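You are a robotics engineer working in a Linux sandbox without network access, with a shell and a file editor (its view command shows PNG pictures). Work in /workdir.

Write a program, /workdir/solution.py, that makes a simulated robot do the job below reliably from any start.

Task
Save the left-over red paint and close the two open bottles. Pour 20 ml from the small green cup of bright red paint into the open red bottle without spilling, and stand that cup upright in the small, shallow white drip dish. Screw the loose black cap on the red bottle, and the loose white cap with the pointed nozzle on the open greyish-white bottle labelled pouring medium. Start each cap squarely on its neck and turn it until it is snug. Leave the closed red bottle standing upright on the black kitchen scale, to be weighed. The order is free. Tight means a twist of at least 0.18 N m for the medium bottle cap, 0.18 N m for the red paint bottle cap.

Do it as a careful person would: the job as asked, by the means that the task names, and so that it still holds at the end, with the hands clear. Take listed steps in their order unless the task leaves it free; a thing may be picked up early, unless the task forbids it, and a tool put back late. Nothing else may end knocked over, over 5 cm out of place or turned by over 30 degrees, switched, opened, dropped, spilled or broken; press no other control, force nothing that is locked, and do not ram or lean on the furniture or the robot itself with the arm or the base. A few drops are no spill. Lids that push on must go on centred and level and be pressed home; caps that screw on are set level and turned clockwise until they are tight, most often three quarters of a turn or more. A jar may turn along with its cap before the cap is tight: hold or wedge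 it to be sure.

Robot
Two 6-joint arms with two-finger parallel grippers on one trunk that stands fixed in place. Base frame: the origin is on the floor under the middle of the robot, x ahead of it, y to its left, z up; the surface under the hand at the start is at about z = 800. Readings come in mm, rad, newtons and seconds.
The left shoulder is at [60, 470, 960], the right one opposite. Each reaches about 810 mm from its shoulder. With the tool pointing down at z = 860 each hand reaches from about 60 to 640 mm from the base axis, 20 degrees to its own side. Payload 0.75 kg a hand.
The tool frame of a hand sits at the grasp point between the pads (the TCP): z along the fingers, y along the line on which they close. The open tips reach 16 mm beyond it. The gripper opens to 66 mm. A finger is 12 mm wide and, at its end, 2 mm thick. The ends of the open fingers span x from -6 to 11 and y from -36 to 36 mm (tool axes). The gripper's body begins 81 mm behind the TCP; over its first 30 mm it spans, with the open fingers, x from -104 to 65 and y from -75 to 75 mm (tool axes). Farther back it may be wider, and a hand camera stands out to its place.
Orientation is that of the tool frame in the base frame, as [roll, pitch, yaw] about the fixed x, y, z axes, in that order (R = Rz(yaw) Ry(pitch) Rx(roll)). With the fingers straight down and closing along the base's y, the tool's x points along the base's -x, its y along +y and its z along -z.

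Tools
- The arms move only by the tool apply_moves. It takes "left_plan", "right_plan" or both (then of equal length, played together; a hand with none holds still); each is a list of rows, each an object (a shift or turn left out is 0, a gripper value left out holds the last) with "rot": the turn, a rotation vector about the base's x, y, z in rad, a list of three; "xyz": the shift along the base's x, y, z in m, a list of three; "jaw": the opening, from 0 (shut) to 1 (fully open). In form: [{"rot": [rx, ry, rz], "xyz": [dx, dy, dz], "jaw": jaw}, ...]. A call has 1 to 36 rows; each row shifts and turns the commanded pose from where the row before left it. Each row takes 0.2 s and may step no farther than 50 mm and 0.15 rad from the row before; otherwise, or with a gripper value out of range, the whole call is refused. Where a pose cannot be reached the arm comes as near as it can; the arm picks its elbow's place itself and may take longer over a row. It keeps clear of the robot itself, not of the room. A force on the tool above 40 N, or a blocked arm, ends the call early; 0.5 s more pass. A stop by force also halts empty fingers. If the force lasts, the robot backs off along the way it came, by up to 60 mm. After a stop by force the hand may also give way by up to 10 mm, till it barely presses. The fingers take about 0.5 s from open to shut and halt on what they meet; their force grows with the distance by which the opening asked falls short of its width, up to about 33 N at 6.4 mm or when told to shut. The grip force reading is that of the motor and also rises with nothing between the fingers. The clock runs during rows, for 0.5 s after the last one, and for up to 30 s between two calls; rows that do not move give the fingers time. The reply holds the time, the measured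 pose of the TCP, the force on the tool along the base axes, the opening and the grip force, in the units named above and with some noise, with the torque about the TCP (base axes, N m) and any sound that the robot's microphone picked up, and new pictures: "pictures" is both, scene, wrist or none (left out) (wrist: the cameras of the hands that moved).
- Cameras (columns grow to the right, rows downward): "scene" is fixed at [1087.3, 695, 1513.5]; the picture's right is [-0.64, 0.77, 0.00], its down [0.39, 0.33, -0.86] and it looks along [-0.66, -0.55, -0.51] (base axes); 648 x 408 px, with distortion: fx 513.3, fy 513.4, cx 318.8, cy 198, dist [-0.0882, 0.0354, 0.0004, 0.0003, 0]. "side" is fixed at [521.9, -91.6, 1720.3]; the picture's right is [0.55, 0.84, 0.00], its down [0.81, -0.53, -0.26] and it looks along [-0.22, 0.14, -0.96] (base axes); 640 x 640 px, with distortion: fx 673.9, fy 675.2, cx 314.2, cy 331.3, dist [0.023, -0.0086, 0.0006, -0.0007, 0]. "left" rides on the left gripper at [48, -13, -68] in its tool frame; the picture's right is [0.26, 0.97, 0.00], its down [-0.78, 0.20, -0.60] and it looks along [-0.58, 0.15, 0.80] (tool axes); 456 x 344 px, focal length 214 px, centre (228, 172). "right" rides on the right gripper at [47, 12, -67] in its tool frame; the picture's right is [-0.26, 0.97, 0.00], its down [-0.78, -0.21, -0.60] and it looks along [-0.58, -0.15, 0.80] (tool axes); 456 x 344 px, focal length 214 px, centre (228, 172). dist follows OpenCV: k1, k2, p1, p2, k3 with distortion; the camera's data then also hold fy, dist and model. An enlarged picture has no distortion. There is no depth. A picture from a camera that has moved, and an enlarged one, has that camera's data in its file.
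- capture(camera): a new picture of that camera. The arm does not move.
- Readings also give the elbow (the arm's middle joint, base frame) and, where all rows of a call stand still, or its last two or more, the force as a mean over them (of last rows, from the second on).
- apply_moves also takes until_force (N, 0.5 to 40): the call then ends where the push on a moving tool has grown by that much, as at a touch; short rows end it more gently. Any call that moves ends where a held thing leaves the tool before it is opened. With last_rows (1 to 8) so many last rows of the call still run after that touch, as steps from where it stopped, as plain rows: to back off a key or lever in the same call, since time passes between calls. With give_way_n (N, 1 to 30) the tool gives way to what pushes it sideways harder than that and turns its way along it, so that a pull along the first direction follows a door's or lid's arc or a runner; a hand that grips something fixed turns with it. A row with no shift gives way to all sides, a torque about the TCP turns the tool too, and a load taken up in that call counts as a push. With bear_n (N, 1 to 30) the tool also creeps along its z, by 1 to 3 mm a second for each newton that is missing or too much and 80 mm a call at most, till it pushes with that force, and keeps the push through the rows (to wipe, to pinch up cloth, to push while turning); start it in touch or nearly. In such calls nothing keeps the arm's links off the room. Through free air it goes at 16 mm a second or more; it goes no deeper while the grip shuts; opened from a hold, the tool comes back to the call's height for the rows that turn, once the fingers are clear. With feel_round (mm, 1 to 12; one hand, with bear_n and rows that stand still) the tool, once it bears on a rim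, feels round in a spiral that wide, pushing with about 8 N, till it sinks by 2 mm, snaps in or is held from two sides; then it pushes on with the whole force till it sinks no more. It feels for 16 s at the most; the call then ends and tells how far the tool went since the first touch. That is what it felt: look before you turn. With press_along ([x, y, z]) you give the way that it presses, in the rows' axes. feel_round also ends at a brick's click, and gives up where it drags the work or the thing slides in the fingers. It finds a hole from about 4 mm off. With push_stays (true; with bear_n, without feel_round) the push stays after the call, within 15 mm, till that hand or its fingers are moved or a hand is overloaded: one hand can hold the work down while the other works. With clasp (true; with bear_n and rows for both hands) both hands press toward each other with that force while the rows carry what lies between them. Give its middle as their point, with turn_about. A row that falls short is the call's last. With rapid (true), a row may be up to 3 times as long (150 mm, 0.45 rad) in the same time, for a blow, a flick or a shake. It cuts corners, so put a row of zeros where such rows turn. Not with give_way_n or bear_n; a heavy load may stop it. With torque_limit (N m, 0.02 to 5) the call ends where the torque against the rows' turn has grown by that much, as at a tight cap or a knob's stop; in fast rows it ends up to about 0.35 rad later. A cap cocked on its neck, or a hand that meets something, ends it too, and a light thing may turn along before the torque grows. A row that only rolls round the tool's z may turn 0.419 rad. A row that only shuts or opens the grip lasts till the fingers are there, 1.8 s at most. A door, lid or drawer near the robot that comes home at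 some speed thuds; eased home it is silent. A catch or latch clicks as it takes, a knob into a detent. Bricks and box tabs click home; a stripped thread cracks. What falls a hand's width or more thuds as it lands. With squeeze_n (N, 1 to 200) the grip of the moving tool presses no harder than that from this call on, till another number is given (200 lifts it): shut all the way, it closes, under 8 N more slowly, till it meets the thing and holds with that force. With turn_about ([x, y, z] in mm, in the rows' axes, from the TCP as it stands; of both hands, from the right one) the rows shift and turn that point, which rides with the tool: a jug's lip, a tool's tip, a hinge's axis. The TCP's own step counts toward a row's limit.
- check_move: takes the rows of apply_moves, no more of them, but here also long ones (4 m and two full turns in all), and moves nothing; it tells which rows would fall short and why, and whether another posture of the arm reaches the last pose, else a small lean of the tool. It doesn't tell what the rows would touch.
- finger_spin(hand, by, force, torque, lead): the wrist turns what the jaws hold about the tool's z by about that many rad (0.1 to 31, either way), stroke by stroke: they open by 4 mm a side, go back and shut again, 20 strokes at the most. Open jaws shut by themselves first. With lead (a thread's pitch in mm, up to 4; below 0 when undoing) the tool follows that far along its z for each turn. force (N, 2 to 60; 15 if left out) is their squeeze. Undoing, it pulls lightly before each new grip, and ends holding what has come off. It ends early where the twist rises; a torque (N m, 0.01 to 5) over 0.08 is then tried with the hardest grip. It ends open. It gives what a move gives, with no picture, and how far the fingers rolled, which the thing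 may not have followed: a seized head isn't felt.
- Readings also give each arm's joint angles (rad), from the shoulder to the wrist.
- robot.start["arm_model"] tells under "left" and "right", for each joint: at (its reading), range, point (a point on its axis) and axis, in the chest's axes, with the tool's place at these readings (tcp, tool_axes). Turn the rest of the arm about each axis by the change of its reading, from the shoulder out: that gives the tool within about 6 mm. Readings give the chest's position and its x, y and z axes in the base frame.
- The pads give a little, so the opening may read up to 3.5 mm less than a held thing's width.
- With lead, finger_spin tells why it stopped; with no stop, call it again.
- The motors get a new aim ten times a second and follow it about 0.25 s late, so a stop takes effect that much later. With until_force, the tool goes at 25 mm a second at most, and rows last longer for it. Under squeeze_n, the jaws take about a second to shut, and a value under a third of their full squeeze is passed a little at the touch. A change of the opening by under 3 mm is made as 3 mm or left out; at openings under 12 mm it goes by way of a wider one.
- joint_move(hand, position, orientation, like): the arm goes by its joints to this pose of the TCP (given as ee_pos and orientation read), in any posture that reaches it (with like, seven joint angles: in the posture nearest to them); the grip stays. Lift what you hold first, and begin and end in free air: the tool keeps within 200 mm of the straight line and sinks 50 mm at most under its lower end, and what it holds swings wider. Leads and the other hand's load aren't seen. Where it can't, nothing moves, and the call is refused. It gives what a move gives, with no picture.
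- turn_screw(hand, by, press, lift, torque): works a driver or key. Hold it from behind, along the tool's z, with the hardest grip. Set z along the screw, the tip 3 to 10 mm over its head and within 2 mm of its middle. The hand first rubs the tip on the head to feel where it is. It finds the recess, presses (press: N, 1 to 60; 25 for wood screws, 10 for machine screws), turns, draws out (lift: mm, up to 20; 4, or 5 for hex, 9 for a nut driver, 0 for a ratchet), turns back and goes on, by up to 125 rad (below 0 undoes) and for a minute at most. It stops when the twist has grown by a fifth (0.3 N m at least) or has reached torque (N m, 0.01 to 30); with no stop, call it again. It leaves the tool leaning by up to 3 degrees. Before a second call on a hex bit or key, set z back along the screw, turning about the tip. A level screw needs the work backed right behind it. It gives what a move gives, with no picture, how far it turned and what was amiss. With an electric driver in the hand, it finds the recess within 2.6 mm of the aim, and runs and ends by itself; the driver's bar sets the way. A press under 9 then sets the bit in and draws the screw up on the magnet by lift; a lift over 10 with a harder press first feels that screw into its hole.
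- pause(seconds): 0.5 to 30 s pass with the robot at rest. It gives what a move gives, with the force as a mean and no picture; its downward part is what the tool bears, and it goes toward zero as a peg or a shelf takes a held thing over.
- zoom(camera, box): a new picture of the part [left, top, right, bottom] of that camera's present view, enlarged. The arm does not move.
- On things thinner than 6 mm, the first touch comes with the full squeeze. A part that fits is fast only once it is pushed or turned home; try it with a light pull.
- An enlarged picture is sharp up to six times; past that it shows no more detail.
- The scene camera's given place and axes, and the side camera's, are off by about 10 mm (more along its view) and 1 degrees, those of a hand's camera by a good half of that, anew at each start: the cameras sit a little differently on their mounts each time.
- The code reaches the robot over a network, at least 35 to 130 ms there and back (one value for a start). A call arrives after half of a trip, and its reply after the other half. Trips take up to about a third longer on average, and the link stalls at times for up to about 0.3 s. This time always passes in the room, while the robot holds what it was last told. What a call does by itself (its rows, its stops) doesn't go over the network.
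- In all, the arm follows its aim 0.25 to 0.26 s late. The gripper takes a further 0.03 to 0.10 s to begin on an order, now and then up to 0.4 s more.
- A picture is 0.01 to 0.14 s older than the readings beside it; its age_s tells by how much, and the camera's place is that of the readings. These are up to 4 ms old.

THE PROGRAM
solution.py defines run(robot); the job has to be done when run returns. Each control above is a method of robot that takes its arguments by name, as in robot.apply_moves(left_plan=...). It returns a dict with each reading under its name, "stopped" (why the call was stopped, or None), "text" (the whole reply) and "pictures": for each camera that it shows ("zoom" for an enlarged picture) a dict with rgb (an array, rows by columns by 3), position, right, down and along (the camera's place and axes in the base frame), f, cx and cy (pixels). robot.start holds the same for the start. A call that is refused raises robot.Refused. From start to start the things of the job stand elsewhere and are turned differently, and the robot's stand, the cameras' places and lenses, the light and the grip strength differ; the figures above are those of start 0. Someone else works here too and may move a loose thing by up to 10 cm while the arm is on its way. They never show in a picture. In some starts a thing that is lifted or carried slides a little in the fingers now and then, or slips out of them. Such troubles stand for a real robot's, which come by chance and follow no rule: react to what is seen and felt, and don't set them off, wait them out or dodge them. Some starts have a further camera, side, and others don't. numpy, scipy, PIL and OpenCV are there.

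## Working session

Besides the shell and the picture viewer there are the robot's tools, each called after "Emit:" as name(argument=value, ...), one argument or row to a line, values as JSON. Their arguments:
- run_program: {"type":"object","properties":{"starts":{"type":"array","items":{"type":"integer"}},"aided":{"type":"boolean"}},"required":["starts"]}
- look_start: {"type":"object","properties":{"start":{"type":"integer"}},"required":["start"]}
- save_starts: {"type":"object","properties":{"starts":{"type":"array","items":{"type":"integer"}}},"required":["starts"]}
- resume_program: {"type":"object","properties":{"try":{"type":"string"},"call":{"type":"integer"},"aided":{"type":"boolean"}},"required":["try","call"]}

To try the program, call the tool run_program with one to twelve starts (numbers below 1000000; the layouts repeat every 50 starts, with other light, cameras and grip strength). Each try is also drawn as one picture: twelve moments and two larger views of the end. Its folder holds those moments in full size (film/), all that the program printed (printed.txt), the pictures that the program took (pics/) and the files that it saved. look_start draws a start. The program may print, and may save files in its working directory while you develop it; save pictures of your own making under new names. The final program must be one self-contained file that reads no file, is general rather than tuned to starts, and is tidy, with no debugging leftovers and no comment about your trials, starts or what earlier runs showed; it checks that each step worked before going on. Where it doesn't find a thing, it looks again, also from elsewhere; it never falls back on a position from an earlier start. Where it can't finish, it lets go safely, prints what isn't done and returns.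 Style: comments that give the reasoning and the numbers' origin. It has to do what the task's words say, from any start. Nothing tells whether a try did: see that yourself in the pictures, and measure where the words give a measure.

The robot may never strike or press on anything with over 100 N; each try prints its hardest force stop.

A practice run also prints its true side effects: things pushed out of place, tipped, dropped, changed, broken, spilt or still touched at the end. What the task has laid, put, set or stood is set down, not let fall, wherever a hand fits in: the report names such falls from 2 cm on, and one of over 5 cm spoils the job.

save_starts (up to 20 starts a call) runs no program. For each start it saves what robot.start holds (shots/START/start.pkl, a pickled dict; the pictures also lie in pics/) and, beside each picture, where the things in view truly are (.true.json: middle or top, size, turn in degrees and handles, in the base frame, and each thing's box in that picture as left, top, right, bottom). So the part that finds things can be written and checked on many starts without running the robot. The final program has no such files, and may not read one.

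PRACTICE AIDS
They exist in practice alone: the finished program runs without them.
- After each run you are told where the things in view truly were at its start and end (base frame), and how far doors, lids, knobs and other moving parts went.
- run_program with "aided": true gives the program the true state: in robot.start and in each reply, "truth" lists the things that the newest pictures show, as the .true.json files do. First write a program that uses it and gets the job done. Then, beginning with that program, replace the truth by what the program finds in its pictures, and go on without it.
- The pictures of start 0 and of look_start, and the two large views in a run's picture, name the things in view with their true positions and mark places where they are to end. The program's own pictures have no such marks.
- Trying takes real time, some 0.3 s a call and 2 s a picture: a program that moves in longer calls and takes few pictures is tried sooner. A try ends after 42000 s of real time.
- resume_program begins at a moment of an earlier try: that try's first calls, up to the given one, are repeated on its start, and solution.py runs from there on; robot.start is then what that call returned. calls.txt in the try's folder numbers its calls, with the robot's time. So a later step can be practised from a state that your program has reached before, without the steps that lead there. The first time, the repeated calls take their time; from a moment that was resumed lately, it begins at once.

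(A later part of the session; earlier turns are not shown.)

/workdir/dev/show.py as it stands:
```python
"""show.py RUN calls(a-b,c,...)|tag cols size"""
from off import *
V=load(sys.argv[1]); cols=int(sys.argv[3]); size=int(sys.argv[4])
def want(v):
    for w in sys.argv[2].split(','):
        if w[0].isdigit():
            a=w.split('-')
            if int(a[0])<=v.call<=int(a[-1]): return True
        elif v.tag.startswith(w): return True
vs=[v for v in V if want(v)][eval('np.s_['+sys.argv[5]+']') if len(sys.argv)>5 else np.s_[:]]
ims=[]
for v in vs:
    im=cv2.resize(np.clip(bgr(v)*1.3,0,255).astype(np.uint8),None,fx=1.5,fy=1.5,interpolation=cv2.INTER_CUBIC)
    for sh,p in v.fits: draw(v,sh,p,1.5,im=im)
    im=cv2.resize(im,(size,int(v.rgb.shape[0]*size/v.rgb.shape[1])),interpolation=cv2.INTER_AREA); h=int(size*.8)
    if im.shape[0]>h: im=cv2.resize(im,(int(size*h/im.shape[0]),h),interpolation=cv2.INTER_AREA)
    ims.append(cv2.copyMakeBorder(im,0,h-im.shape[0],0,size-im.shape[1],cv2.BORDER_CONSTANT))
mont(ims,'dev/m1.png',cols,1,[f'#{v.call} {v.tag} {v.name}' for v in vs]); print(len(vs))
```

Emit:
run_program(
  starts=[66,67,68,69,70,71,72,73],
  aided=true,
)

```text
start 66: the program ran to its end; ended at 953 s after 590 calls; force stops 0; side effects: none; picture: runs/033_start66/film.png
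truly, at the start (base frame, mm): red paint cup middle [371.0, 126.0, 827.0], turned 38.0 degrees; red paint bottle middle [275.0, 12.0, 874.0], turned -147.0 degrees; shallow drip dish middle [589.0, 141.0, 806.0], turned 79.0 degrees; pouring medium bottle middle [447.0, -168.0, 880.0], turned 24.0 degrees; kitchen scale pan top [398.0, 300.0, 818.0], turned -90.0 degrees; kitchen scale tare button middle [294.0, 245.0, 819.0], slid to -0.0 (shut 0.0, open 2.0); red paint bottle cap middle [360.0, -90.0, 808.0], turned -90.0 degrees; medium bottle cap middle [370.0, -200.0, 823.0], turned -90.0 degrees; kitchen scale middle [380.0, 300.0, 809.0], turned -90.0 degrees
truly, at the end (base frame, mm): red paint cup middle [590.0, 142.0, 835.0], turned 119.0 degrees; red paint bottle middle [398.0, 300.0, 892.0], turned -106.0 degrees; shallow drip dish middle [591.0, 140.0, 806.0], turned 75.0 degrees; pouring medium bottle middle [423.0, -83.0, 880.0], turned 21.0 degrees; kitchen scale pan top [398.0, 300.0, 818.0], turned -90.0 degrees; red paint bottle cap middle [398.0, 300.0, 962.0], turned 169.0 degrees; small empty cup middle [300.0, -610.0, 827.0], turned -90.0 degrees; kitchen scale middle [380.0, 300.0, 809.0], turned -90.0 degrees; turntable middle [400.0, 730.0, 866.0], turned to -0.0 degrees (shut 0.0, open 360.0); kitchen scale tare button middle [294.0, 245.0, 819.0], slid to -0.0 (shut 0.0, open 2.0); empty pouring cup middle [620.0, 520.0, 842.0], turned -90.0 degrees; medium bottle cap middle [423.0, -83.0, 972.0], turned 179.0 degrees; air hose middle [591.0, -565.0, 804.0]
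truly, parts that move: kitchen scale tare button slides from 0 (shut) to 2 (open) mm: -0 at the start, -0 to -0 on the way, -0 at the end; turntable turns from 0 (shut) to 360 (open) degrees: -0 at the start, -0 to -0 on the way, -0 at the end; airbrush trigger slides from 0 (shut) to 4 (open) mm: -0 at the start, -0 to -0 on the way, -0 at the end
20.3 ml poured
Trying to close the medium bottle: the medium bottle is not seen standing where it should
Trying to put the medium bottle back: the medium bottle is not seen standing where it should
Trying to put the medium bottle back: the medium bottle is no longer where it was
Trying to put the medium bottle back: the medium bottle is no longer where it was
Trying to put the medium bottle back: the medium bottle is no longer where it was
Not done: put the medium bottle back; see that all is still in place
time 953.1 calls 590 pics 238 cpu 168

start 67: the program ran to its end; ended at 851 s after 530 calls; force stops 0; side effects: none; picture: runs/033_start67/film.png
truly, at the start (base frame, mm): red paint cup middle [354.0, 106.0, 827.0], turned -70.0 degrees; red paint bottle middle [288.0, -123.0, 874.0], turned -98.0 degrees; shallow drip dish middle [590.0, 145.0, 806.0], turned 41.0 degrees; pouring medium bottle middle [442.0, -232.0, 880.0], turned 86.0 degrees; kitchen scale pan top [398.0, 250.0, 818.0], turned -90.0 degrees; medium bottle cap middle [370.0, -250.0, 823.0], turned -90.0 degrees; red paint bottle cap middle [360.0, -140.0, 808.0], turned -90.0 degrees; turntable middle [400.0, 680.0, 866.0], turned to -0.0 degrees (shut 0.0, open 360.0); turntable base middle [400.0, 680.0, 826.0], turned -90.0 degrees; kitchen scale middle [380.0, 250.0, 809.0], turned -90.0 degrees; kitchen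 scale tare button middle [294.0, 195.0, 819.0], slid to -0.0 (shut 0.0, open 2.0)
truly, at the end (base frame, mm): red paint cup middle [588.0, 144.0, 831.0], turned 121.0 degrees; red paint bottle middle [399.0, 251.0, 892.0], turned -56.0 degrees; shallow drip dish middle [590.0, 144.0, 806.0], turned 40.0 degrees; pouring medium bottle middle [443.0, -232.0, 880.0], turned 80.0 degrees; kitchen scale pan top [398.0, 250.0, 818.0], turned -90.0 degrees; red paint bottle cap middle [399.0, 251.0, 962.0], turned 177.0 degrees; medium bottle cap middle [443.0, -232.0, 972.0], turned -167.0 degrees; turntable middle [400.0, 680.0, 866.0], turned to -0.0 degrees (shut 0.0, open 360.0); small empty cup middle [300.0, -660.0, 827.0], turned -90.0 degrees; turntable base middle [400.0, 680.0, 826.0], turned -90.0 degrees; kitchen scale middle [380.0, 250.0, 809.0], turned -90.0 degrees; kitchen scale tare button middle [294.0, 195.0, 819.0], slid to -0.0 (shut 0.0, open 2.0); empty pouring cup middle [620.0, 470.0, 842.0], turned -90.0 degrees
truly, parts that move: turntable turns from 0 (shut) to 360 (open) degrees: -0 at the start, -0 to -0 on the way, -0 at the end; kitchen scale tare button slides from 0 (shut) to 2 (open) mm: -0 at the start, -0 to -0 on the way, -0 at the end; airbrush trigger slides from 0 (shut) to 4 (open) mm: -0 at the start, -0 to -0 on the way, -0 at the end
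19.5 ml poured
Trying to close the medium bottle: the right arm was stopped in row 7 (right hand): the held thing left the tool; the commanded pose is now the measured one
time 849.6 calls 530 pics 208 cpu 132

start 68: the program ran to its end; ended at 726 s after 450 calls; force stops 0; side effects: none; picture: runs/033_start68/film.png
truly, at the start (base frame, mm): red paint cup middle [295.0, 36.0, 827.0], turned 148.0 degrees; red paint bottle middle [390.0, -81.0, 874.0], turned 164.0 degrees; shallow drip dish middle [514.0, -13.0, 806.0], turned -151.0 degrees; pouring medium bottle middle [462.0, -204.0, 880.0], turned -170.0 degrees; kitchen scale pan top [398.0, 200.0, 818.0], turned -90.0 degrees; turntable middle [400.0, 630.0, 866.0], turned to -0.0 degrees (shut 0.0, open 360.0); red paint bottle cap middle [360.0, -190.0, 808.0], turned -90.0 degrees; medium bottle cap middle [370.0, -300.0, 823.0], turned -90.0 degrees; kitchen scale middle [380.0, 200.0, 809.0], turned -90.0 degrees
truly, at the end (base frame, mm): red paint cup middle [512.0, -13.0, 831.0], turned 141.0 degrees; red paint bottle middle [398.0, 199.0, 892.0], turned -176.0 degrees; shallow drip dish middle [514.0, -13.0, 806.0], turned -151.0 degrees; pouring medium bottle middle [455.0, -181.0, 880.0], turned -175.0 degrees; turntable middle [400.0, 630.0, 866.0], turned to -0.0 degrees (shut 0.0, open 360.0); red paint bottle cap middle [398.0, 199.0, 962.0], turned 117.0 degrees; medium bottle cap middle [455.0, -181.0, 972.0], turned 180.0 degrees; small empty cup middle [300.0, -710.0, 827.0], turned -90.0 degrees; kitchen scale middle [380.0, 200.0, 809.0], turned -90.0 degrees; empty pouring cup middle [620.0, 420.0, 842.0], turned -90.0 degrees
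truly, parts that move: turntable turns from 0 (shut) to 360 (open) degrees: -0 at the start, -0 to -0 on the way, -0 at the end; kitchen scale tare button slides from 0 (shut) to 2 (open) mm: -0 at the start, -0 to -0 on the way, -0 at the end; airbrush trigger slides from 0 (shut) to 4 (open) mm: -0 at the start, -0 to -0 on the way, -0 at the end
20.3 ml poured
time 724.0 calls 450 pics 185 cpu 106

start 69: the program ran to its end; ended at 1068 s after 684 calls; force stops 0; side effects: none; picture: runs/033_start69/film.png
truly, at the start (base frame, mm): red paint cup middle [351.0, 112.0, 827.0], turned 112.0 degrees; red paint bottle middle [419.0, -39.0, 874.0], turned 61.0 degrees; shallow drip dish middle [599.0, 176.0, 806.0], turned -177.0 degrees; pouring medium bottle middle [451.0, -235.0, 880.0], turned 143.0 degrees; kitchen scale pan top [398.0, 250.0, 818.0], turned -90.0 degrees; kitchen scale tare button middle [294.0, 195.0, 819.0], slid to -0.0 (shut 0.0, open 2.0); red paint bottle cap middle [360.0, -140.0, 808.0], turned -90.0 degrees; medium bottle cap middle [370.0, -250.0, 823.0], turned -90.0 degrees; kitchen scale middle [380.0, 250.0, 809.0], turned -90.0 degrees
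truly, at the end (base frame, mm): red paint cup middle [600.0, 175.0, 831.0], turned 161.0 degrees; red paint bottle middle [399.0, 249.0, 892.0], turned 79.0 degrees; shallow drip dish middle [600.0, 175.0, 806.0], turned -177.0 degrees; pouring medium bottle middle [452.0, -234.0, 880.0], turned 139.0 degrees; kitchen scale pan top [398.0, 250.0, 818.0], turned -90.0 degrees; red paint bottle cap middle [399.0, 249.0, 962.0], turned 173.0 degrees; medium bottle cap middle [452.0, -234.0, 972.0], turned 35.0 degrees; turntable middle [400.0, 680.0, 866.0], turned to -0.0 degrees (shut 0.0, open 360.0); small empty cup middle [300.0, -660.0, 827.0], turned -90.0 degrees; turntable base middle [400.0, 680.0, 826.0], turned -90.0 degrees; kitchen scale middle [380.0, 250.0, 809.0], turned -90.0 degrees; kitchen scale tare button middle [294.0, 195.0, 819.0], slid to -0.0 (shut 0.0, open 2.0); empty pouring cup middle [620.0, 470.0, 842.0], turned -90.0 degrees
truly, parts that move: kitchen scale tare button slides from 0 (shut) to 2 (open) mm: -0 at the start, -0 to -0 on the way, -0 at the end; turntable turns from 0 (shut) to 360 (open) degrees: -0 at the start, -0 to -0 on the way, -0 at the end; airbrush trigger slides from 0 (shut) to 4 (open) mm: -0 at the start, -0 to -0 on the way, -0 at the end
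19.5 ml poured
Trying to close the medium bottle: the white cap sits askew in the fingers
Trying to close the medium bottle: the white cap sits askew in the fingers
time 1066.8 calls 684 pics 265 cpu 137

start 70: the program ran to its end; ended at 639 s after 439 calls; force stops 0; side effects: none; picture: runs/033_start70/film.png
truly, at the start (base frame, mm): red paint cup middle [402.0, 170.0, 827.0], turned -63.0 degrees; red paint bottle middle [290.0, -37.0, 874.0], turned 86.0 degrees; shallow drip dish middle [584.0, 181.0, 806.0], turned 152.0 degrees; pouring medium bottle middle [479.0, -75.0, 880.0], turned -53.0 degrees; kitchen scale pan top [398.0, 350.0, 818.0], turned -90.0 degrees; medium bottle cap middle [370.0, -150.0, 823.0], turned -90.0 degrees; red paint bottle cap middle [360.0, -40.0, 808.0], turned -90.0 degrees; kitchen scale tare button middle [294.0, 295.0, 819.0], slid to -0.0 (shut 0.0, open 2.0); kitchen scale middle [380.0, 350.0, 809.0], turned -90.0 degrees
truly, at the end (base frame, mm): red paint cup middle [584.0, 182.0, 831.0], turned 178.0 degrees; red paint bottle middle [244.0, -20.0, 874.0], turned 66.0 degrees; shallow drip dish middle [584.0, 182.0, 806.0], turned 152.0 degrees; pouring medium bottle middle [479.0, -75.0, 880.0], turned -53.0 degrees; kitchen scale pan top [398.0, 350.0, 818.0], turned -90.0 degrees; small empty cup middle [300.0, -560.0, 827.0], turned -90.0 degrees; kitchen scale middle [380.0, 350.0, 809.0], turned -90.0 degrees; kitchen scale tare button middle [294.0, 295.0, 819.0], slid to -0.0 (shut 0.0, open 2.0); yellow paint bottle cap middle [340.0, -830.0, 944.0], turned -89.0 degrees; turntable middle [400.0, 780.0, 866.0], turned to -0.0 degrees (shut 0.0, open 360.0); turquoise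 paint bottle cap middle [450.0, -830.0, 944.0], turned -68.0 degrees; air hose middle [591.0, -515.0, 804.0]; empty pouring cup middle [620.0, 570.0, 842.0], turned -90.0 degrees; yellow paint bottle middle [340.0, -830.0, 874.0], turned -89.0 degrees
truly, parts that move: kitchen scale tare button slides from 0 (shut) to 2 (open) mm: -0 at the start, -0 to -0 on the way, -0 at the end; turntable turns from 0 (shut) to 360 (open) degrees: -0 at the start, -0 to -0 on the way, -0 at the end; airbrush trigger slides from 0 (shut) to 4 (open) mm: -0 at the start, -0 to -0 on the way, -0 at the end
19.5 ml poured
Trying to close the red bottle: the fingers closed to 0 mm on the red bottle, which is 53 mm wide
Trying to close the red bottle: the fingers closed to 0 mm on the red bottle, which is 53 mm wide
Trying to close the red bottle: the fingers closed to 0 mm on the red bottle, which is 53 mm wide
Trying to close the red bottle: the fingers closed to 0 mm on the red bottle, which is 53 mm wide
Not done: close the red bottle; stand the red bottle on the scale; close the medium bottle; put the medium bottle back; see that all is still in place
time 638.9 calls 439 pics 171 cpu 120

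start 71: the program ran to its end; ended at 827 s after 536 calls; force stops 0; side effects: none; picture: runs/033_start71/film.png
truly, at the start (base frame, mm): red paint cup middle [417.0, 74.0, 827.0], turned -44.0 degrees; red paint bottle middle [360.0, -43.0, 874.0], turned 88.0 degrees; shallow drip dish middle [596.0, 162.0, 806.0], turned -42.0 degrees; pouring medium bottle middle [513.0, -82.0, 880.0], turned 1.0 degrees; kitchen scale pan top [398.0, 250.0, 818.0], turned -90.0 degrees; kitchen scale tare button middle [294.0, 195.0, 819.0], slid to -0.0 (shut 0.0, open 2.0); red paint bottle cap middle [360.0, -140.0, 808.0], turned -90.0 degrees; medium bottle cap middle [370.0, -250.0, 823.0], turned -90.0 degrees; kitchen scale middle [380.0, 250.0, 809.0], turned -90.0 degrees
truly, at the end (base frame, mm): red paint cup middle [597.0, 162.0, 831.0], turned -42.0 degrees; red paint bottle middle [398.0, 248.0, 892.0], turned 83.0 degrees; shallow drip dish middle [596.0, 162.0, 806.0], turned -42.0 degrees; pouring medium bottle middle [514.0, -80.0, 880.0], turned -8.0 degrees; kitchen scale pan top [398.0, 250.0, 818.0], turned -90.0 degrees; red paint bottle cap middle [398.0, 248.0, 962.0], turned -152.0 degrees; turntable middle [400.0, 680.0, 866.0], turned to -0.0 degrees (shut 0.0, open 360.0); small empty cup middle [300.0, -660.0, 827.0], turned -90.0 degrees; turntable base middle [400.0, 680.0, 826.0], turned -90.0 degrees; kitchen scale middle [380.0, 250.0, 809.0], turned -90.0 degrees; kitchen scale tare button middle [294.0, 195.0, 819.0], slid to -0.0 (shut 0.0, open 2.0); empty pouring cup middle [620.0, 470.0, 842.0], turned -90.0 degrees
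truly, parts that move: kitchen scale tare button slides from 0 (shut) to 2 (open) mm: -0 at the start, -0 to -0 on the way, -0 at the end; turntable turns from 0 (shut) to 360 (open) degrees: -0 at the start, -0 to -0 on the way, -0 at the end; airbrush trigger slides from 0 (shut) to 4 (open) mm: -0 at the start, -0 to -0 on the way, -0 at the end
20.3 ml poured
Trying to close the red bottle: the left arm was stopped in row 13 (left hand): the held thing left the tool; the commanded pose is now the measured one
time 825.5 calls 536 pics 211 cpu 124

start 72: the program ran to its end; ended at 1053 s after 662 calls; force stops 0; side effects: spilled 15 ml or g; something was spilt; picture: runs/033_start72/film.png
truly, at the start (base frame, mm): red paint cup middle [331.0, 79.0, 827.0], turned -120.0 degrees; red paint bottle middle [427.0, 70.0, 874.0], turned -33.0 degrees; shallow drip dish middle [574.0, 185.0, 806.0], turned 21.0 degrees; pouring medium bottle middle [520.0, -92.0, 880.0], turned 143.0 degrees; kitchen scale pan top [398.0, 250.0, 818.0], turned -90.0 degrees; kitchen scale tare button middle [294.0, 195.0, 819.0], slid to -0.0 (shut 0.0, open 2.0); red paint bottle cap middle [360.0, -140.0, 808.0], turned -90.0 degrees; medium bottle cap middle [370.0, -250.0, 823.0], turned -90.0 degrees; kitchen scale middle [380.0, 250.0, 809.0], turned -90.0 degrees
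truly, at the end (base frame, mm): red paint cup middle [573.0, 183.0, 831.0], turned -100.0 degrees; red paint bottle middle [398.0, 251.0, 892.0], turned -17.0 degrees; shallow drip dish middle [574.0, 185.0, 806.0], turned 21.0 degrees; pouring medium bottle middle [520.0, -91.0, 880.0], turned 144.0 degrees; kitchen scale pan top [398.0, 250.0, 818.0], turned -90.0 degrees; red paint bottle cap middle [398.0, 251.0, 962.0], turned -150.0 degrees; turntable middle [400.0, 680.0, 866.0], turned to -0.0 degrees (shut 0.0, open 360.0); small empty cup middle [300.0, -660.0, 827.0], turned -90.0 degrees; turntable base middle [400.0, 680.0, 826.0], turned -90.0 degrees; kitchen scale middle [380.0, 250.0, 809.0], turned -90.0 degrees; kitchen scale tare button middle [294.0, 195.0, 819.0], slid to -0.0 (shut 0.0, open 2.0); empty pouring cup middle [620.0, 470.0, 842.0], turned -90.0 degrees
truly, parts that move: kitchen scale tare button slides from 0 (shut) to 2 (open) mm: -0 at the start, -0 to -0 on the way, -0 at the end; turntable turns from 0 (shut) to 360 (open) degrees: -0 at the start, -0 to -0 on the way, -0 at the end; airbrush trigger slides from 0 (shut) to 4 (open) mm: -0 at the start, -0 to -0 on the way, -0 at the end
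Trying to pour 20 ml into the red bottle: the paint doesn't arrive in the bottle
18.0 ml poured
time 1051.3 calls 662 pics 258 cpu 136

start 73: the program ran to its end; ended at 911 s after 589 calls; force stops 0; side effects: none; picture: runs/033_start73/film.png
truly, at the start (base frame, mm): red paint cup middle [439.0, 46.0, 827.0], turned -138.0 degrees; red paint bottle middle [425.0, -99.0, 874.0], turned -10.0 degrees; shallow drip dish middle [581.0, -34.0, 806.0], turned -20.0 degrees; pouring medium bottle middle [449.0, -219.0, 880.0], turned 65.0 degrees; kitchen scale pan top [398.0, 200.0, 818.0], turned -90.0 degrees; turntable middle [400.0, 630.0, 866.0], turned to -0.0 degrees (shut 0.0, open 360.0); red paint bottle cap middle [360.0, -190.0, 808.0], turned -90.0 degrees; medium bottle cap middle [370.0, -300.0, 823.0], turned -90.0 degrees; kitchen scale middle [380.0, 200.0, 809.0], turned -90.0 degrees
truly, at the end (base frame, mm): red paint cup middle [579.0, -35.0, 831.0], turned 158.0 degrees; red paint bottle middle [395.0, 200.0, 892.0], turned 7.0 degrees; shallow drip dish middle [582.0, -34.0, 806.0], turned -20.0 degrees; pouring medium bottle middle [450.0, -220.0, 880.0], turned 71.0 degrees; kitchen scale pan top [398.0, 200.0, 818.0], turned -90.0 degrees; turntable middle [400.0, 630.0, 866.0], turned to -0.0 degrees (shut 0.0, open 360.0); red paint bottle cap middle [395.0, 200.0, 962.0], turned 168.0 degrees; medium bottle cap middle [450.0, -220.0, 972.0], turned -178.0 degrees; small empty cup middle [300.0, -710.0, 827.0], turned -90.0 degrees; kitchen scale middle [380.0, 200.0, 809.0], turned -90.0 degrees; empty pouring cup middle [620.0, 420.0, 842.0], turned -90.0 degrees; kitchen scale tare button middle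 [294.0, 145.0, 819.0], slid to -0.0 (shut 0.0, open 2.0)
truly, parts that move: turntable turns from 0 (shut) to 360 (open) degrees: -0 at the start, -0 to -0 on the way, -0 at the end; kitchen scale tare button slides from 0 (shut) to 2 (open) mm: -0 at the start, -0 to -0 on the way, -0 at the end; airbrush trigger slides from 0 (shut) to 4 (open) mm: -0 at the start, -0 to -0 on the way, -0 at the end
22.6 ml poured
Trying to close the medium bottle: the medium bottle is no longer where it was
time 909.8 calls 589 pics 227 cpu 138
```

```bash
cd /workdir; cat > dev/nt.sh <<'EOF'
#!/bin/bash
# nt.sh RUN from to : notes, weighings folded
sed -n "/===== $2/,/===== $3/p" /workdir/runs/$1/notes.txt | awk '{if ($3=="weigh:") printf "%s%s ",$4,($5=="right"||$5=="left")?"":substr($5,1,2); else print}' | cut -c1-${4:-190}
EOF
chmod +x dev/nt.sh; dev/nt.sh 033_start72 1 2 | sed -n '/take:cup/,$p' | head -90
```

```text
 194.6 #91 take:cup  cpu 17
 200.3 #92   settle left [ 330.   82. 1044.] [1.  0.5 0.7] -> [1.  0.5 0.7] 0.4deg n 0 F [-18.  21. -13.]
 206.3 #93   settle left [ 409.  329. 1044.] [-1.1  0.6  2.1] -> [-1.1  0.6  2.1] 0.4deg n 0 F [16. -4.  4.]
 208.5 #94   settle left [409. 329. 984.] [ 0.8 -1.2  0.7] -> [ 0.8 -1.2  0.7] 0.2deg n 0 F [ 2. -1.  6.]
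 208.5 #94 carry:left  
 208.5 #97 refresh:left,red bottle False 
 210.8 #98 jaws: right (66.0,) -> 65.9 F 0.0 
149 149  216.3 #106 measure:red bottle,left,right at [395.5 252.3 818. ] moved [0. 0. 0.] [0. 0. 0.] deg tilt 0.0 like 0.56 true-mine [ 2.5 -3.3 -0.7] tilt 0 
 216.3 #110 measure_held:cup,left,right at [403.7 330.  948.9] moved [-2.4  0.4  0.5] [-0.2 -1.2 -0.1] deg tilt 0.9 like 0.35 true-mine [ 4.7 -4.   0.3] tilt 2 
 225.2 #114   settle left [409. 309. 973.] [-2.2  0.  -2.5] -> [-0.4 -0.8 -0.1] 0.3deg n 3 F [-13.   4.  -2.]
 229.5 #115 tip:left 0.0 -> 24.0 
 229.5 #115   settle left [396. 257. 995.] [-0.6  1.2 -0.2] -> [-0.6  1.2 -0.2] 0.4deg n 0 F [-13.   8.  -6.]
149 149 149  234.5 #121 tip:left 24.0 -> 30.0 
 234.5 #121   settle left [395. 252. 995.] [0.2 1.  0.5] -> [0.2 1.  0.5] 0.1deg n 0 F [-13.  10.  -6.]
149 149 149  239.5 #127 tip:left 30.0 -> 36.0 
 239.5 #127   settle left [395. 248. 995.] [-0.5 -0.1 -0.3] -> [-0.5 -0.1 -0.3] 0.2deg n 0 F [-8.  7. -4.]
150 152 153 154 154 155 156 149  251.7 #143 tip:left 36.0 -> 42.0 
 251.7 #143   settle left [394. 244. 994.] [ 0.4 -0.5 -0.1] -> [ 0.4 -0.5 -0.1] 0.3deg n 0 F [-12.  11.  -6.]
156 157 158 159 159 198  261.2 #155 tip:left 42.0 -> 27.0 
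 268.4 #157 tip:left 27.0 -> 0.0 
164  270.7 #163 measure:red bottle,left,right at [395.5 252.3 818. ] moved [0. 0. 0.] [0. 0. 0.] deg tilt 0.0 like 0.55 true-mine [ 2.5 -3.3 -0.7] tilt 0 
 270.7 #167 measure_held:cup,left,right at [409.6 326.1 952. ] moved [ 0.6 -0.4  1. ] [-3.1 -1.5  1.4] deg tilt 3.5 like 0.42 true-mine [ 5.1 -4.6  0.3] tilt 1 
 275.4 #168   settle left [409. 308. 972.] [ 1.  -1.  -0.5] -> [ 1.  -1.  -0.5] 0.5deg n 0 F [-14.   5.  -4.]
 282.2 #169 tip:left 0.0 -> 44.0 
 282.2 #169   settle left [394. 244. 992.] [-0.1  1.5  0.4] -> [-0.1  1.5  0.4] 0.5deg n 0 F [-8.  9. -3.]
161 163 164 165 198  290.1 #179 tip:left 44.0 -> 29.0 
 297.6 #181 tip:left 29.0 -> 0.0 
166  299.8 #187 measure:red bottle,left,right at [395.6 252.4 818. ] moved [0.1 0.1 0. ] [0. 0. 0.] deg tilt 0.0 like 0.54 true-mine [ 2.4 -3.4 -0.7] tilt 0 
 299.8 #191 measure_held:cup,left,right at [407.7 327.4 950. ] moved [-0.  -0.1  0.1] [-0.4  0.2  0.6] deg tilt 0.8 like 0.45 true-mine [ 5.1 -4.7 -0.8] tilt 3 
 304.5 #192   settle left [409. 307. 972.] [-0.1 -0.8 -0.9] -> [-0.1 -0.8 -0.9] 0.5deg n 0 F [2. 0. 6.]
 311.5 #193 tip:left 0.0 -> 45.5 
 311.5 #193   settle left [394. 245. 991.] [0.2 1.3 0.6] -> [0.2 1.3 0.6] 0.1deg n 0 F [-13.  12.  -6.]
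166 166 167 198  317.9 #201 tip:left 45.5 -> 30.5 
 325.3 #203 tip:left 30.5 -> 0.0 
170  327.6 #209 measure:red bottle,left,right at [395.6 252.4 818. ] moved [0. 0. 0.] [0. 0. 0.] deg tilt 0.0 like 0.54 true-mine [ 2.4 -3.4 -0.7] tilt 0 
 327.6 #213 measure_held:cup,left,right at [409.2 327.9 950.9] moved [0.5 0.7 0.4] [ 0.9 -0.3 -0. ] deg tilt 0.9 like 0.47 true-mine [ 5.  -5.5 -0.7] tilt 3 
 332.2 #214   settle left [409. 307. 972.] [-0.6 -0.8 -0.7] -> [-0.6 -0.8 -0.7] 0.2deg n 0 F [ 3. -1.  6.]
 339.0 #215 tip:left 0.0 -> 44.8 
 339.0 #215   settle left [394. 245. 992.] [ 0.   0.4 -0.9] -> [ 0.   0.4 -0.9] 0.4deg n 0 F [-12.  11.  -5.]
177  341.1 #217 tip:left 44.8 -> 29.8 
 348.6 #219 tip:left 29.8 -> 0.0 
 361.6 #223   settle left [ 413.  327. 1045.] [-0.8 -3.3  1.2] -> [-0.8 -3.3  1.2] 0.9deg n 0 F [  0.   0. -10.]
 365.7 #224   settle left [ 387.  100. 1045.] [ 1.3  0.4 -0.4] -> [ 1.3  0.4 -0.4] 0.4deg n 0 F [-20.  18. -11.]
 369.5 #225   settle left [414.  70. 850.] [-1.   2.1  1.7] -> [-1.   2.1  1.7] 0.2deg n 0 F [-16.  15.   1.]
 369.5 #225 carry:left  
 369.5 #228 refresh:left False 
 369.5 #231 measure_held:cup,left at [407.9  67.1 818.1] moved [-5.6 -3.1 -1.2] [-2.3  6.2  4. ] deg tilt 6.7 like 0.29 true-mine [ 5.3 -4.4  0.3] tilt 3 
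 378.7 #236   settle left [412.  73. 813.] [ 1.1 -0.6  2.6] -> [ 0.2 -0.7  1.3] 0.2deg n 4 F [ 3. -3. -7.]
 384.4 #240   settle left [412.  73. 805.] [-1.8  1.3 -2.5] -> [ 0.9 -0.3  0.3] 0.5deg n 3 F [-12.  12.  -1.]
 388.1 #242 jaws: left (66.0,) -> 65.9 F 0.1 
 396.3 #245 release:left  
 396.3 #245 put:left  
 396.3 #253 search:cup True [415.  77. 800.] true-mine [ 1.9 -4.8  0.2] tilt 0 
 396.3 #253 ===== 1 pour 20 ml into the red bottle
 403.6 #254 jaws: left (66.0,) -> 65.9 F 0.1 
 410.3 #256   settle left [401.  92. 891.] [1.2 0.2 1.3] -> [1.2 0.2 1.3] 0.4deg n 0 F [ 4. -2.  5.]
 410.3 #259 refresh:left,cup False 
 410.3 #262 measure:cup,left at [415.   76.6 800. ] moved [-0.1 -0.2  0. ] [ 0.   0.  -2.6] deg tilt 0.0 like 0.59 true-mine [ 2.  -4.6  0.2] tilt 0 
 416.3 #265   settle left [405.  89. 877.] [-1.5 -1.6  0.1] -> [-0.4  0.8  0.1] 0.6deg n 2 F [-0.  1.  2.]
 419.9 #267   settle left [413.  79. 835.] [ 1.5 -1.5  0.5] -> [ 0.3  0.  -0.4] 0.4deg n 1 F [-8.  9.  3.]
 422.8 #268 jaws: left (0, 8) -> 48.0 F 6.3 
 426.0 #270   settle left [414.  78. 855.] [ 0.9 -1.   3.5] -> [-0.1  0.3 -0.4] 0.5deg n 1 F [-2.  0. -8.]
 426.0 #270 take:cup  cpu 4
 429.3 #271   settle left [414.  77. 987.] [-0.5  0.9 -1.9] -> [-0.5  0.9 -1.9] 0.2deg n 0 F [-2.  1. -8.]
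 434.2 #272   settle left [358. 188. 987.] [-1.   0.  -2.6] -> [-1.   0.  -2.6] 0.7deg n 0 F [ 14. -10.   1.]
 434.2 #272 carry:left  
 434.2 #275 refresh:left,red bottle False 
 436.4 #276 jaws: right (66.0,) -> 65.9 F 0.1 
173 173  448.9 #282 ===== 2 stand the cup in the dish
```

```bash
cd /workdir; python3 dev/show.py 033_start72 103-110,128,134,142,152,154,158,163-167,218,220 5 384; cat runs/033_start72/calls.txt | sed -n 128,158p | tr '\n' ';'
```

```text
18
128 239.6 s zoom;129 241.0 s pause;130 241.1 s zoom;131 242.4 s pause;132 242.5 s zoom;133 243.9 s pause;134 244.0 s zoom;135 245.3 s pause;136 245.4 s zoom;137 246.7 s pause;138 246.8 s zoom;139 248.1 s pause;140 248.2 s zoom;141 249.6 s pause;142 249.7 s zoom;143 251.7 s apply_moves;144 251.8 s zoom;145 253.2 s pause;146 253.4 s zoom;147 254.7 s pause;148 254.8 s zoom;149 256.1 s pause;150 256.2 s zoom;151 257.5 s pause;152 257.7 s zoom;153 259.0 s pause;154 259.1 s zoom;155 261.2 s apply_moves;156 264.8 s pause;157 268.4 s apply_moves;158 270.7 s apply_moves;
```

View /workdir/dev/m1.png

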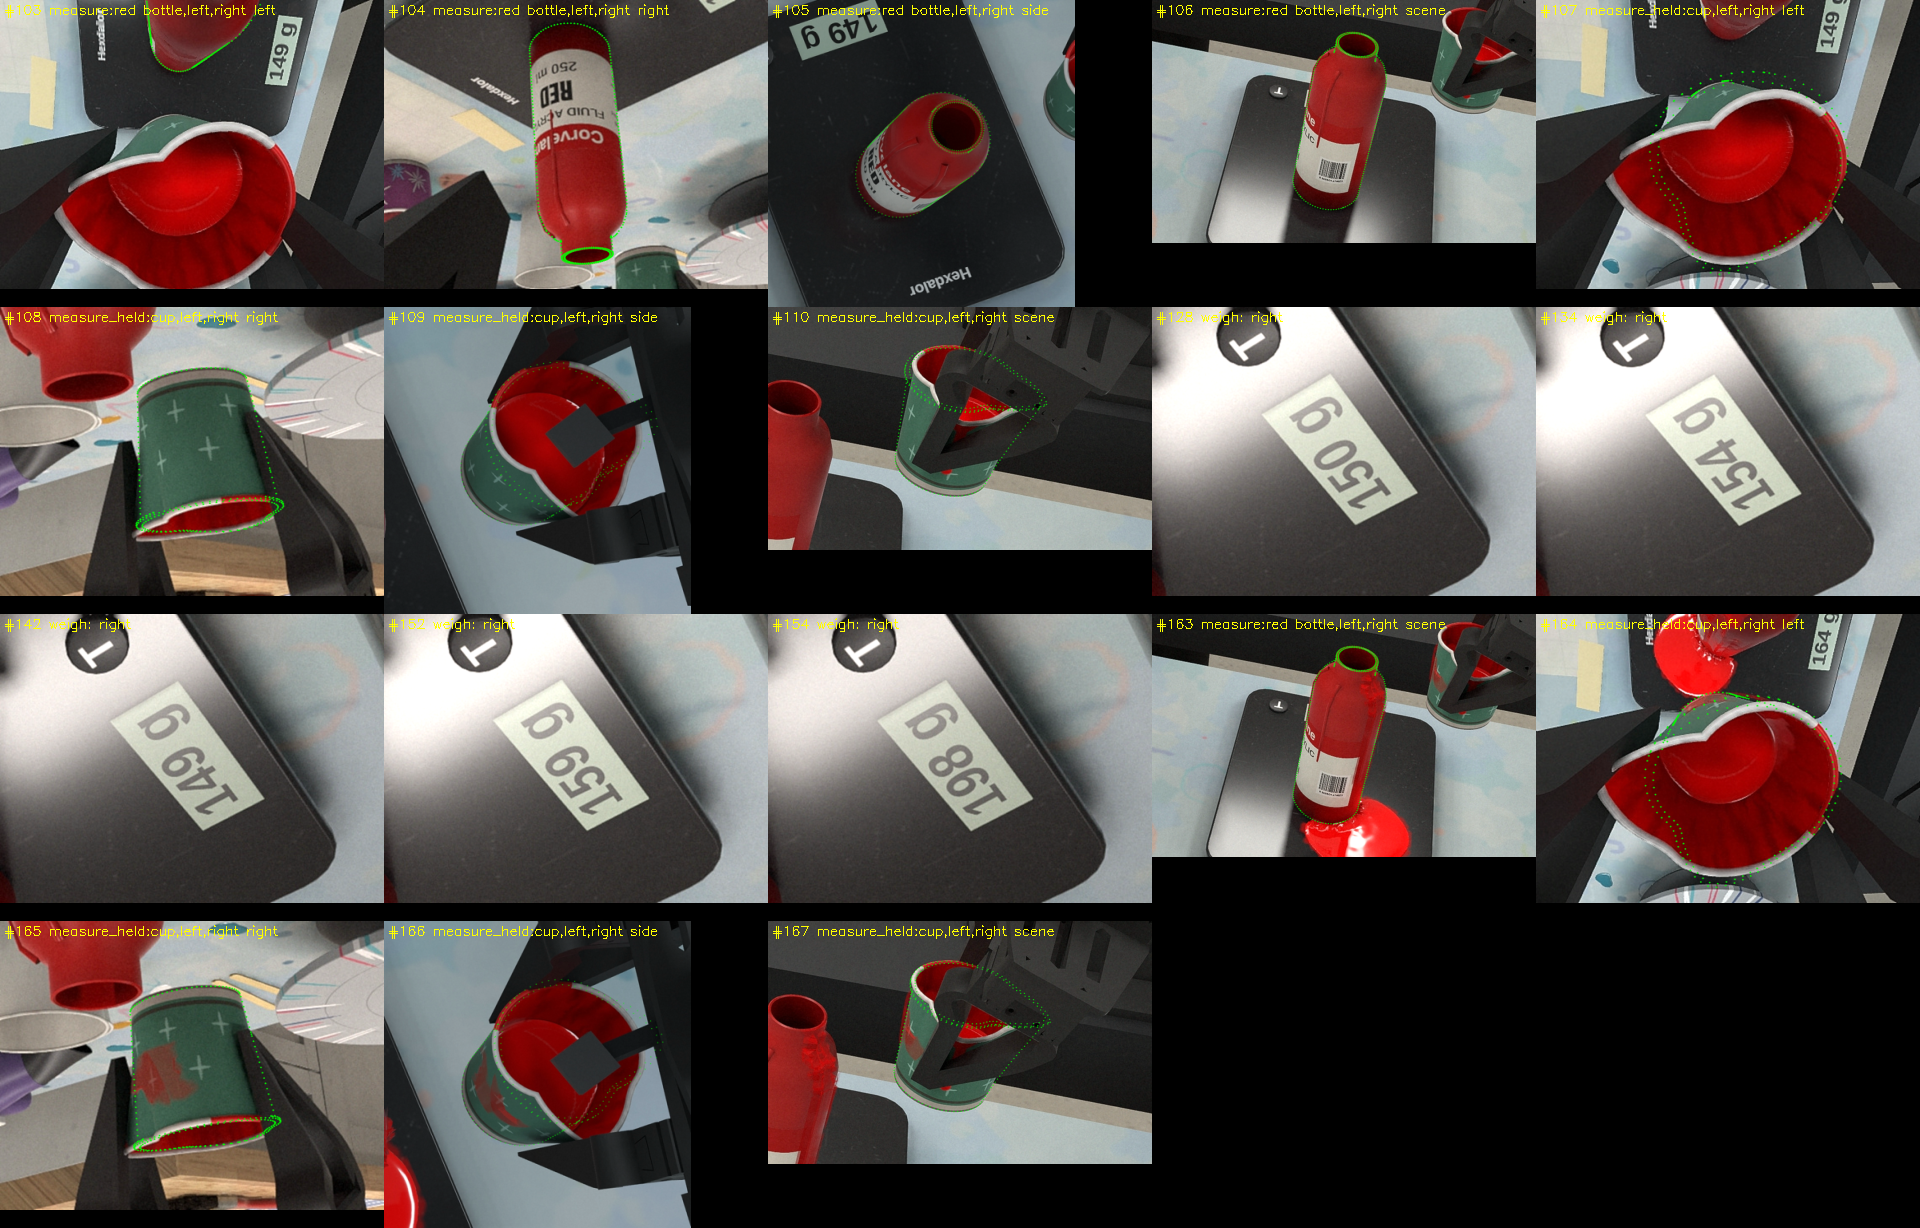

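```bash
cd /workdir; grep -E "cup" runs/033_start72/notes.txt | head -8 | cut -c1-200; python3 dev/show.py 033_start72 measure:cup 3 600 0:6; grep -h -E "search:cup|measure:cup,(left|right)" runs/033*/notes.txt runs/029*/notes.txt | cut -c1-140
```

```text
  57.5 #29 search:cup True [334.  82. 800.] true-mine [-2.5 -3.3  0.2] tilt 0 cpu 6
 177.2 #79 refresh:left,cup False 
 177.2 #82 measure:cup,left at [329.3  82.8 800. ] moved [-4.2  0.5  0. ] [  0.   0. -15.] deg tilt 0.0 like 0.31 true-mine [ 1.7 -3.8  0.2] tilt 0 
 194.6 #91 take:cup  cpu 17
 216.3 #110 measure_held:cup,left,right at [403.7 330.  948.9] moved [-2.4  0.4  0.5] [-0.2 -1.2 -0.1] deg tilt 0.9 like 0.35 true-mine [ 4.7 -4.   0.3] tilt 2 
 270.7 #167 measure_held:cup,left,right at [409.6 326.1 952. ] moved [ 0.6 -0.4  1. ] [-3.1 -1.5  1.4] deg tilt 3.5 like 0.42 true-mine [ 5.1 -4.6  0.3] tilt 1 
 299.8 #191 measure_held:cup,left,right at [407.7 327.4 950. ] moved [-0.  -0.1  0.1] [-0.4  0.2  0.6] deg tilt 0.8 like 0.45 true-mine [ 5.1 -4.7 -0.8] tilt 3 
 327.6 #213 measure_held:cup,left,right at [409.2 327.9 950.9] moved [0.5 0.7 0.4] [ 0.9 -0.3 -0. ] deg tilt 0.9 like 0.47 true-mine [ 5.  -5.5 -0.7] tilt 3 
6
  56.3 #29 search:cup True [370. 123. 800.] true-mine [0.7 2.8 0.2] tilt 0 cpu 6
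 176.2 #82 measure:cup,left at [370.7 123.1 800. ] moved [ 0.4 -0.1  0. ] [ 0.   0.  -4.4] deg tilt 0.0 like 0.62 true-mine [0.3 2.9 0.2] ti
  57.1 #29 search:cup True [343. 112. 800.] true-mine [11.3 -5.7  0.2] tilt 0 cpu 6
 189.7 #91 measure:cup,left at [342.6 111.4 800. ] moved [-0.  -0.3  0. ] [ 0.   0.  -0.1] deg tilt 0.0 like 0.59 true-mine [11.4 -5.4  0.2]
  57.3 #29 search:cup True [298.  38. 800.] true-mine [-3.5 -1.6  0.2] tilt 0 cpu 7
 153.5 #69 measure:cup,left at [298.4  37.6 800. ] moved [-0.1  0.   0. ] [ 0.   0.  -2.2] deg tilt 0.0 like 0.63 true-mine [-3.4 -1.6  0.2]
  57.9 #29 search:cup True [345. 113. 800.] true-mine [ 6.2 -0.8  0.2] tilt 0 cpu 6
 169.7 #84 measure:cup,left at [344.5 113.  800. ] moved [-0.3  0.2  0. ] [ 0.   0.  -4.7] deg tilt 0.0 like 0.62 true-mine [ 6.5 -1.   0.2]
  57.8 #29 search:cup True [399. 169. 800.] true-mine [3.  0.9 0.2] tilt 0 cpu 7
 155.7 #70 measure:cup,left at [398.9 169.  800. ] moved [-0.2 -0.1  0. ] [ 0.  0. -0.] deg tilt 0.0 like 0.60 true-mine [3.1 1.  0.2] tilt 
  56.7 #29 search:cup True [412.  80. 800.] true-mine [ 4.6 -5.6  0.2] tilt 0 cpu 6
 154.0 #71 measure:cup,left at [412.5  78.9 800. ] moved [ 0.1 -0.7  0. ] [ 0.   0.  -4.9] deg tilt 0.0 like 0.59 true-mine [ 4.5 -4.9  0.2]
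  57.5 #29 search:cup True [334.  82. 800.] true-mine [-2.5 -3.3  0.2] tilt 0 cpu 6
 177.2 #82 measure:cup,left at [329.3  82.8 800. ] moved [-4.2  0.5  0. ] [  0.   0. -15.] deg tilt 0.0 like 0.31 true-mine [ 1.7 -3.8  0.2]
 396.3 #253 search:cup True [415.  77. 800.] true-mine [ 1.9 -4.8  0.2] tilt 0 
 410.3 #262 measure:cup,left at [415.   76.6 800. ] moved [-0.1 -0.2  0. ] [ 0.   0.  -2.6] deg tilt 0.0 like 0.59 true-mine [ 2.  -4.6  0.2
  56.1 #29 search:cup True [442.  43. 800.] true-mine [-3.4  3.1  0.2] tilt 0 cpu 6
 169.1 #83 measure:cup,left at [442.4  42.7 800. ] moved [ 0.  -0.2  0. ] [ 0.  0. -0.] deg tilt 0.0 like 0.64 true-mine [-3.4  3.3  0.2] ti
  60.4 #29 search:cup True [287.  65. 800.] true-mine [3.8 0.6 0.2] tilt 0 cpu 10
 189.6 #77 measure:cup,left at [288.4  67.2 800. ] moved [1.2 1.8 0. ] [0.  0.  1.4] deg tilt 0.0 like 0.58 true-mine [ 2.6 -1.2  0.2] tilt 
 340.4 #195 measure:cup,left at [433.2  71.1 800. ] moved [ 0.2 -0.4  0. ] [0.  0.  0.5] deg tilt 0.0 like 0.64 true-mine [2.8 0.9 0.2] tilt
  61.6 #29 search:cup True [258.  54. 800.] true-mine [0.6 0.6 0.2] tilt 0 cpu 7
 193.6 #76 measure:cup,left at [258.3  54.6 800. ] moved [-0.1  0.2  0. ] [ 0.   0.  -1.5] deg tilt 0.0 like 0.60 true-mine [0.7 0.4 0.2] ti
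  62.0 #29 search:cup True [379.  45. 800.] true-mine [-0.3  4.1  0.2] tilt 0 cpu 9
 184.2 #84 measure:cup,left at [379.1  45.2 800. ] moved [-0.2  0.3  0. ] [ 0.   0.  -3.4] deg tilt 0.0 like 0.59 true-mine [-0.1  3.8  0.2]
  63.1 #29 search:cup True [396.  97. 800.] true-mine [0.9 4.6 0.2] tilt 0 cpu 10
 195.5 #88 measure:cup,left at [396.   97.5 800. ] moved [-0.1  0.2  0. ] [0. 0. 1.] deg tilt 0.0 like 0.58 true-mine [1.  4.5 0.2] tilt 0 
 360.4 #218 measure:cup,left at [358.8 102.1 800. ] moved [-0.3 -0.1  0. ] [ 0.   0.  -0.6] deg tilt 0.0 like 0.64 true-mine [-0.8  3.9  0.2
  62.2 #29 search:cup True [353.  61. 800.] true-mine [-5.1 10.4  0.2] tilt 0 cpu 9
 196.6 #77 measure:cup,left at [354.   61.1 800. ] moved [0.9 0.5 0. ] [ 0.   0.  -5.1] deg tilt 0.0 like 0.55 true-mine [-6.   9.9  0.2] ti
  61.7 #29 search:cup True [290.  84. 800.] true-mine [ 3.9 -1.   0.2] tilt 0 cpu 9
 176.3 #75 measure:cup,left at [289.6  83.7 800. ] moved [-0.5 -0.2  0. ] [ 0.   0.  -2.6] deg tilt 0.0 like 0.58 true-mine [ 4.4 -0.7  0.2]
```

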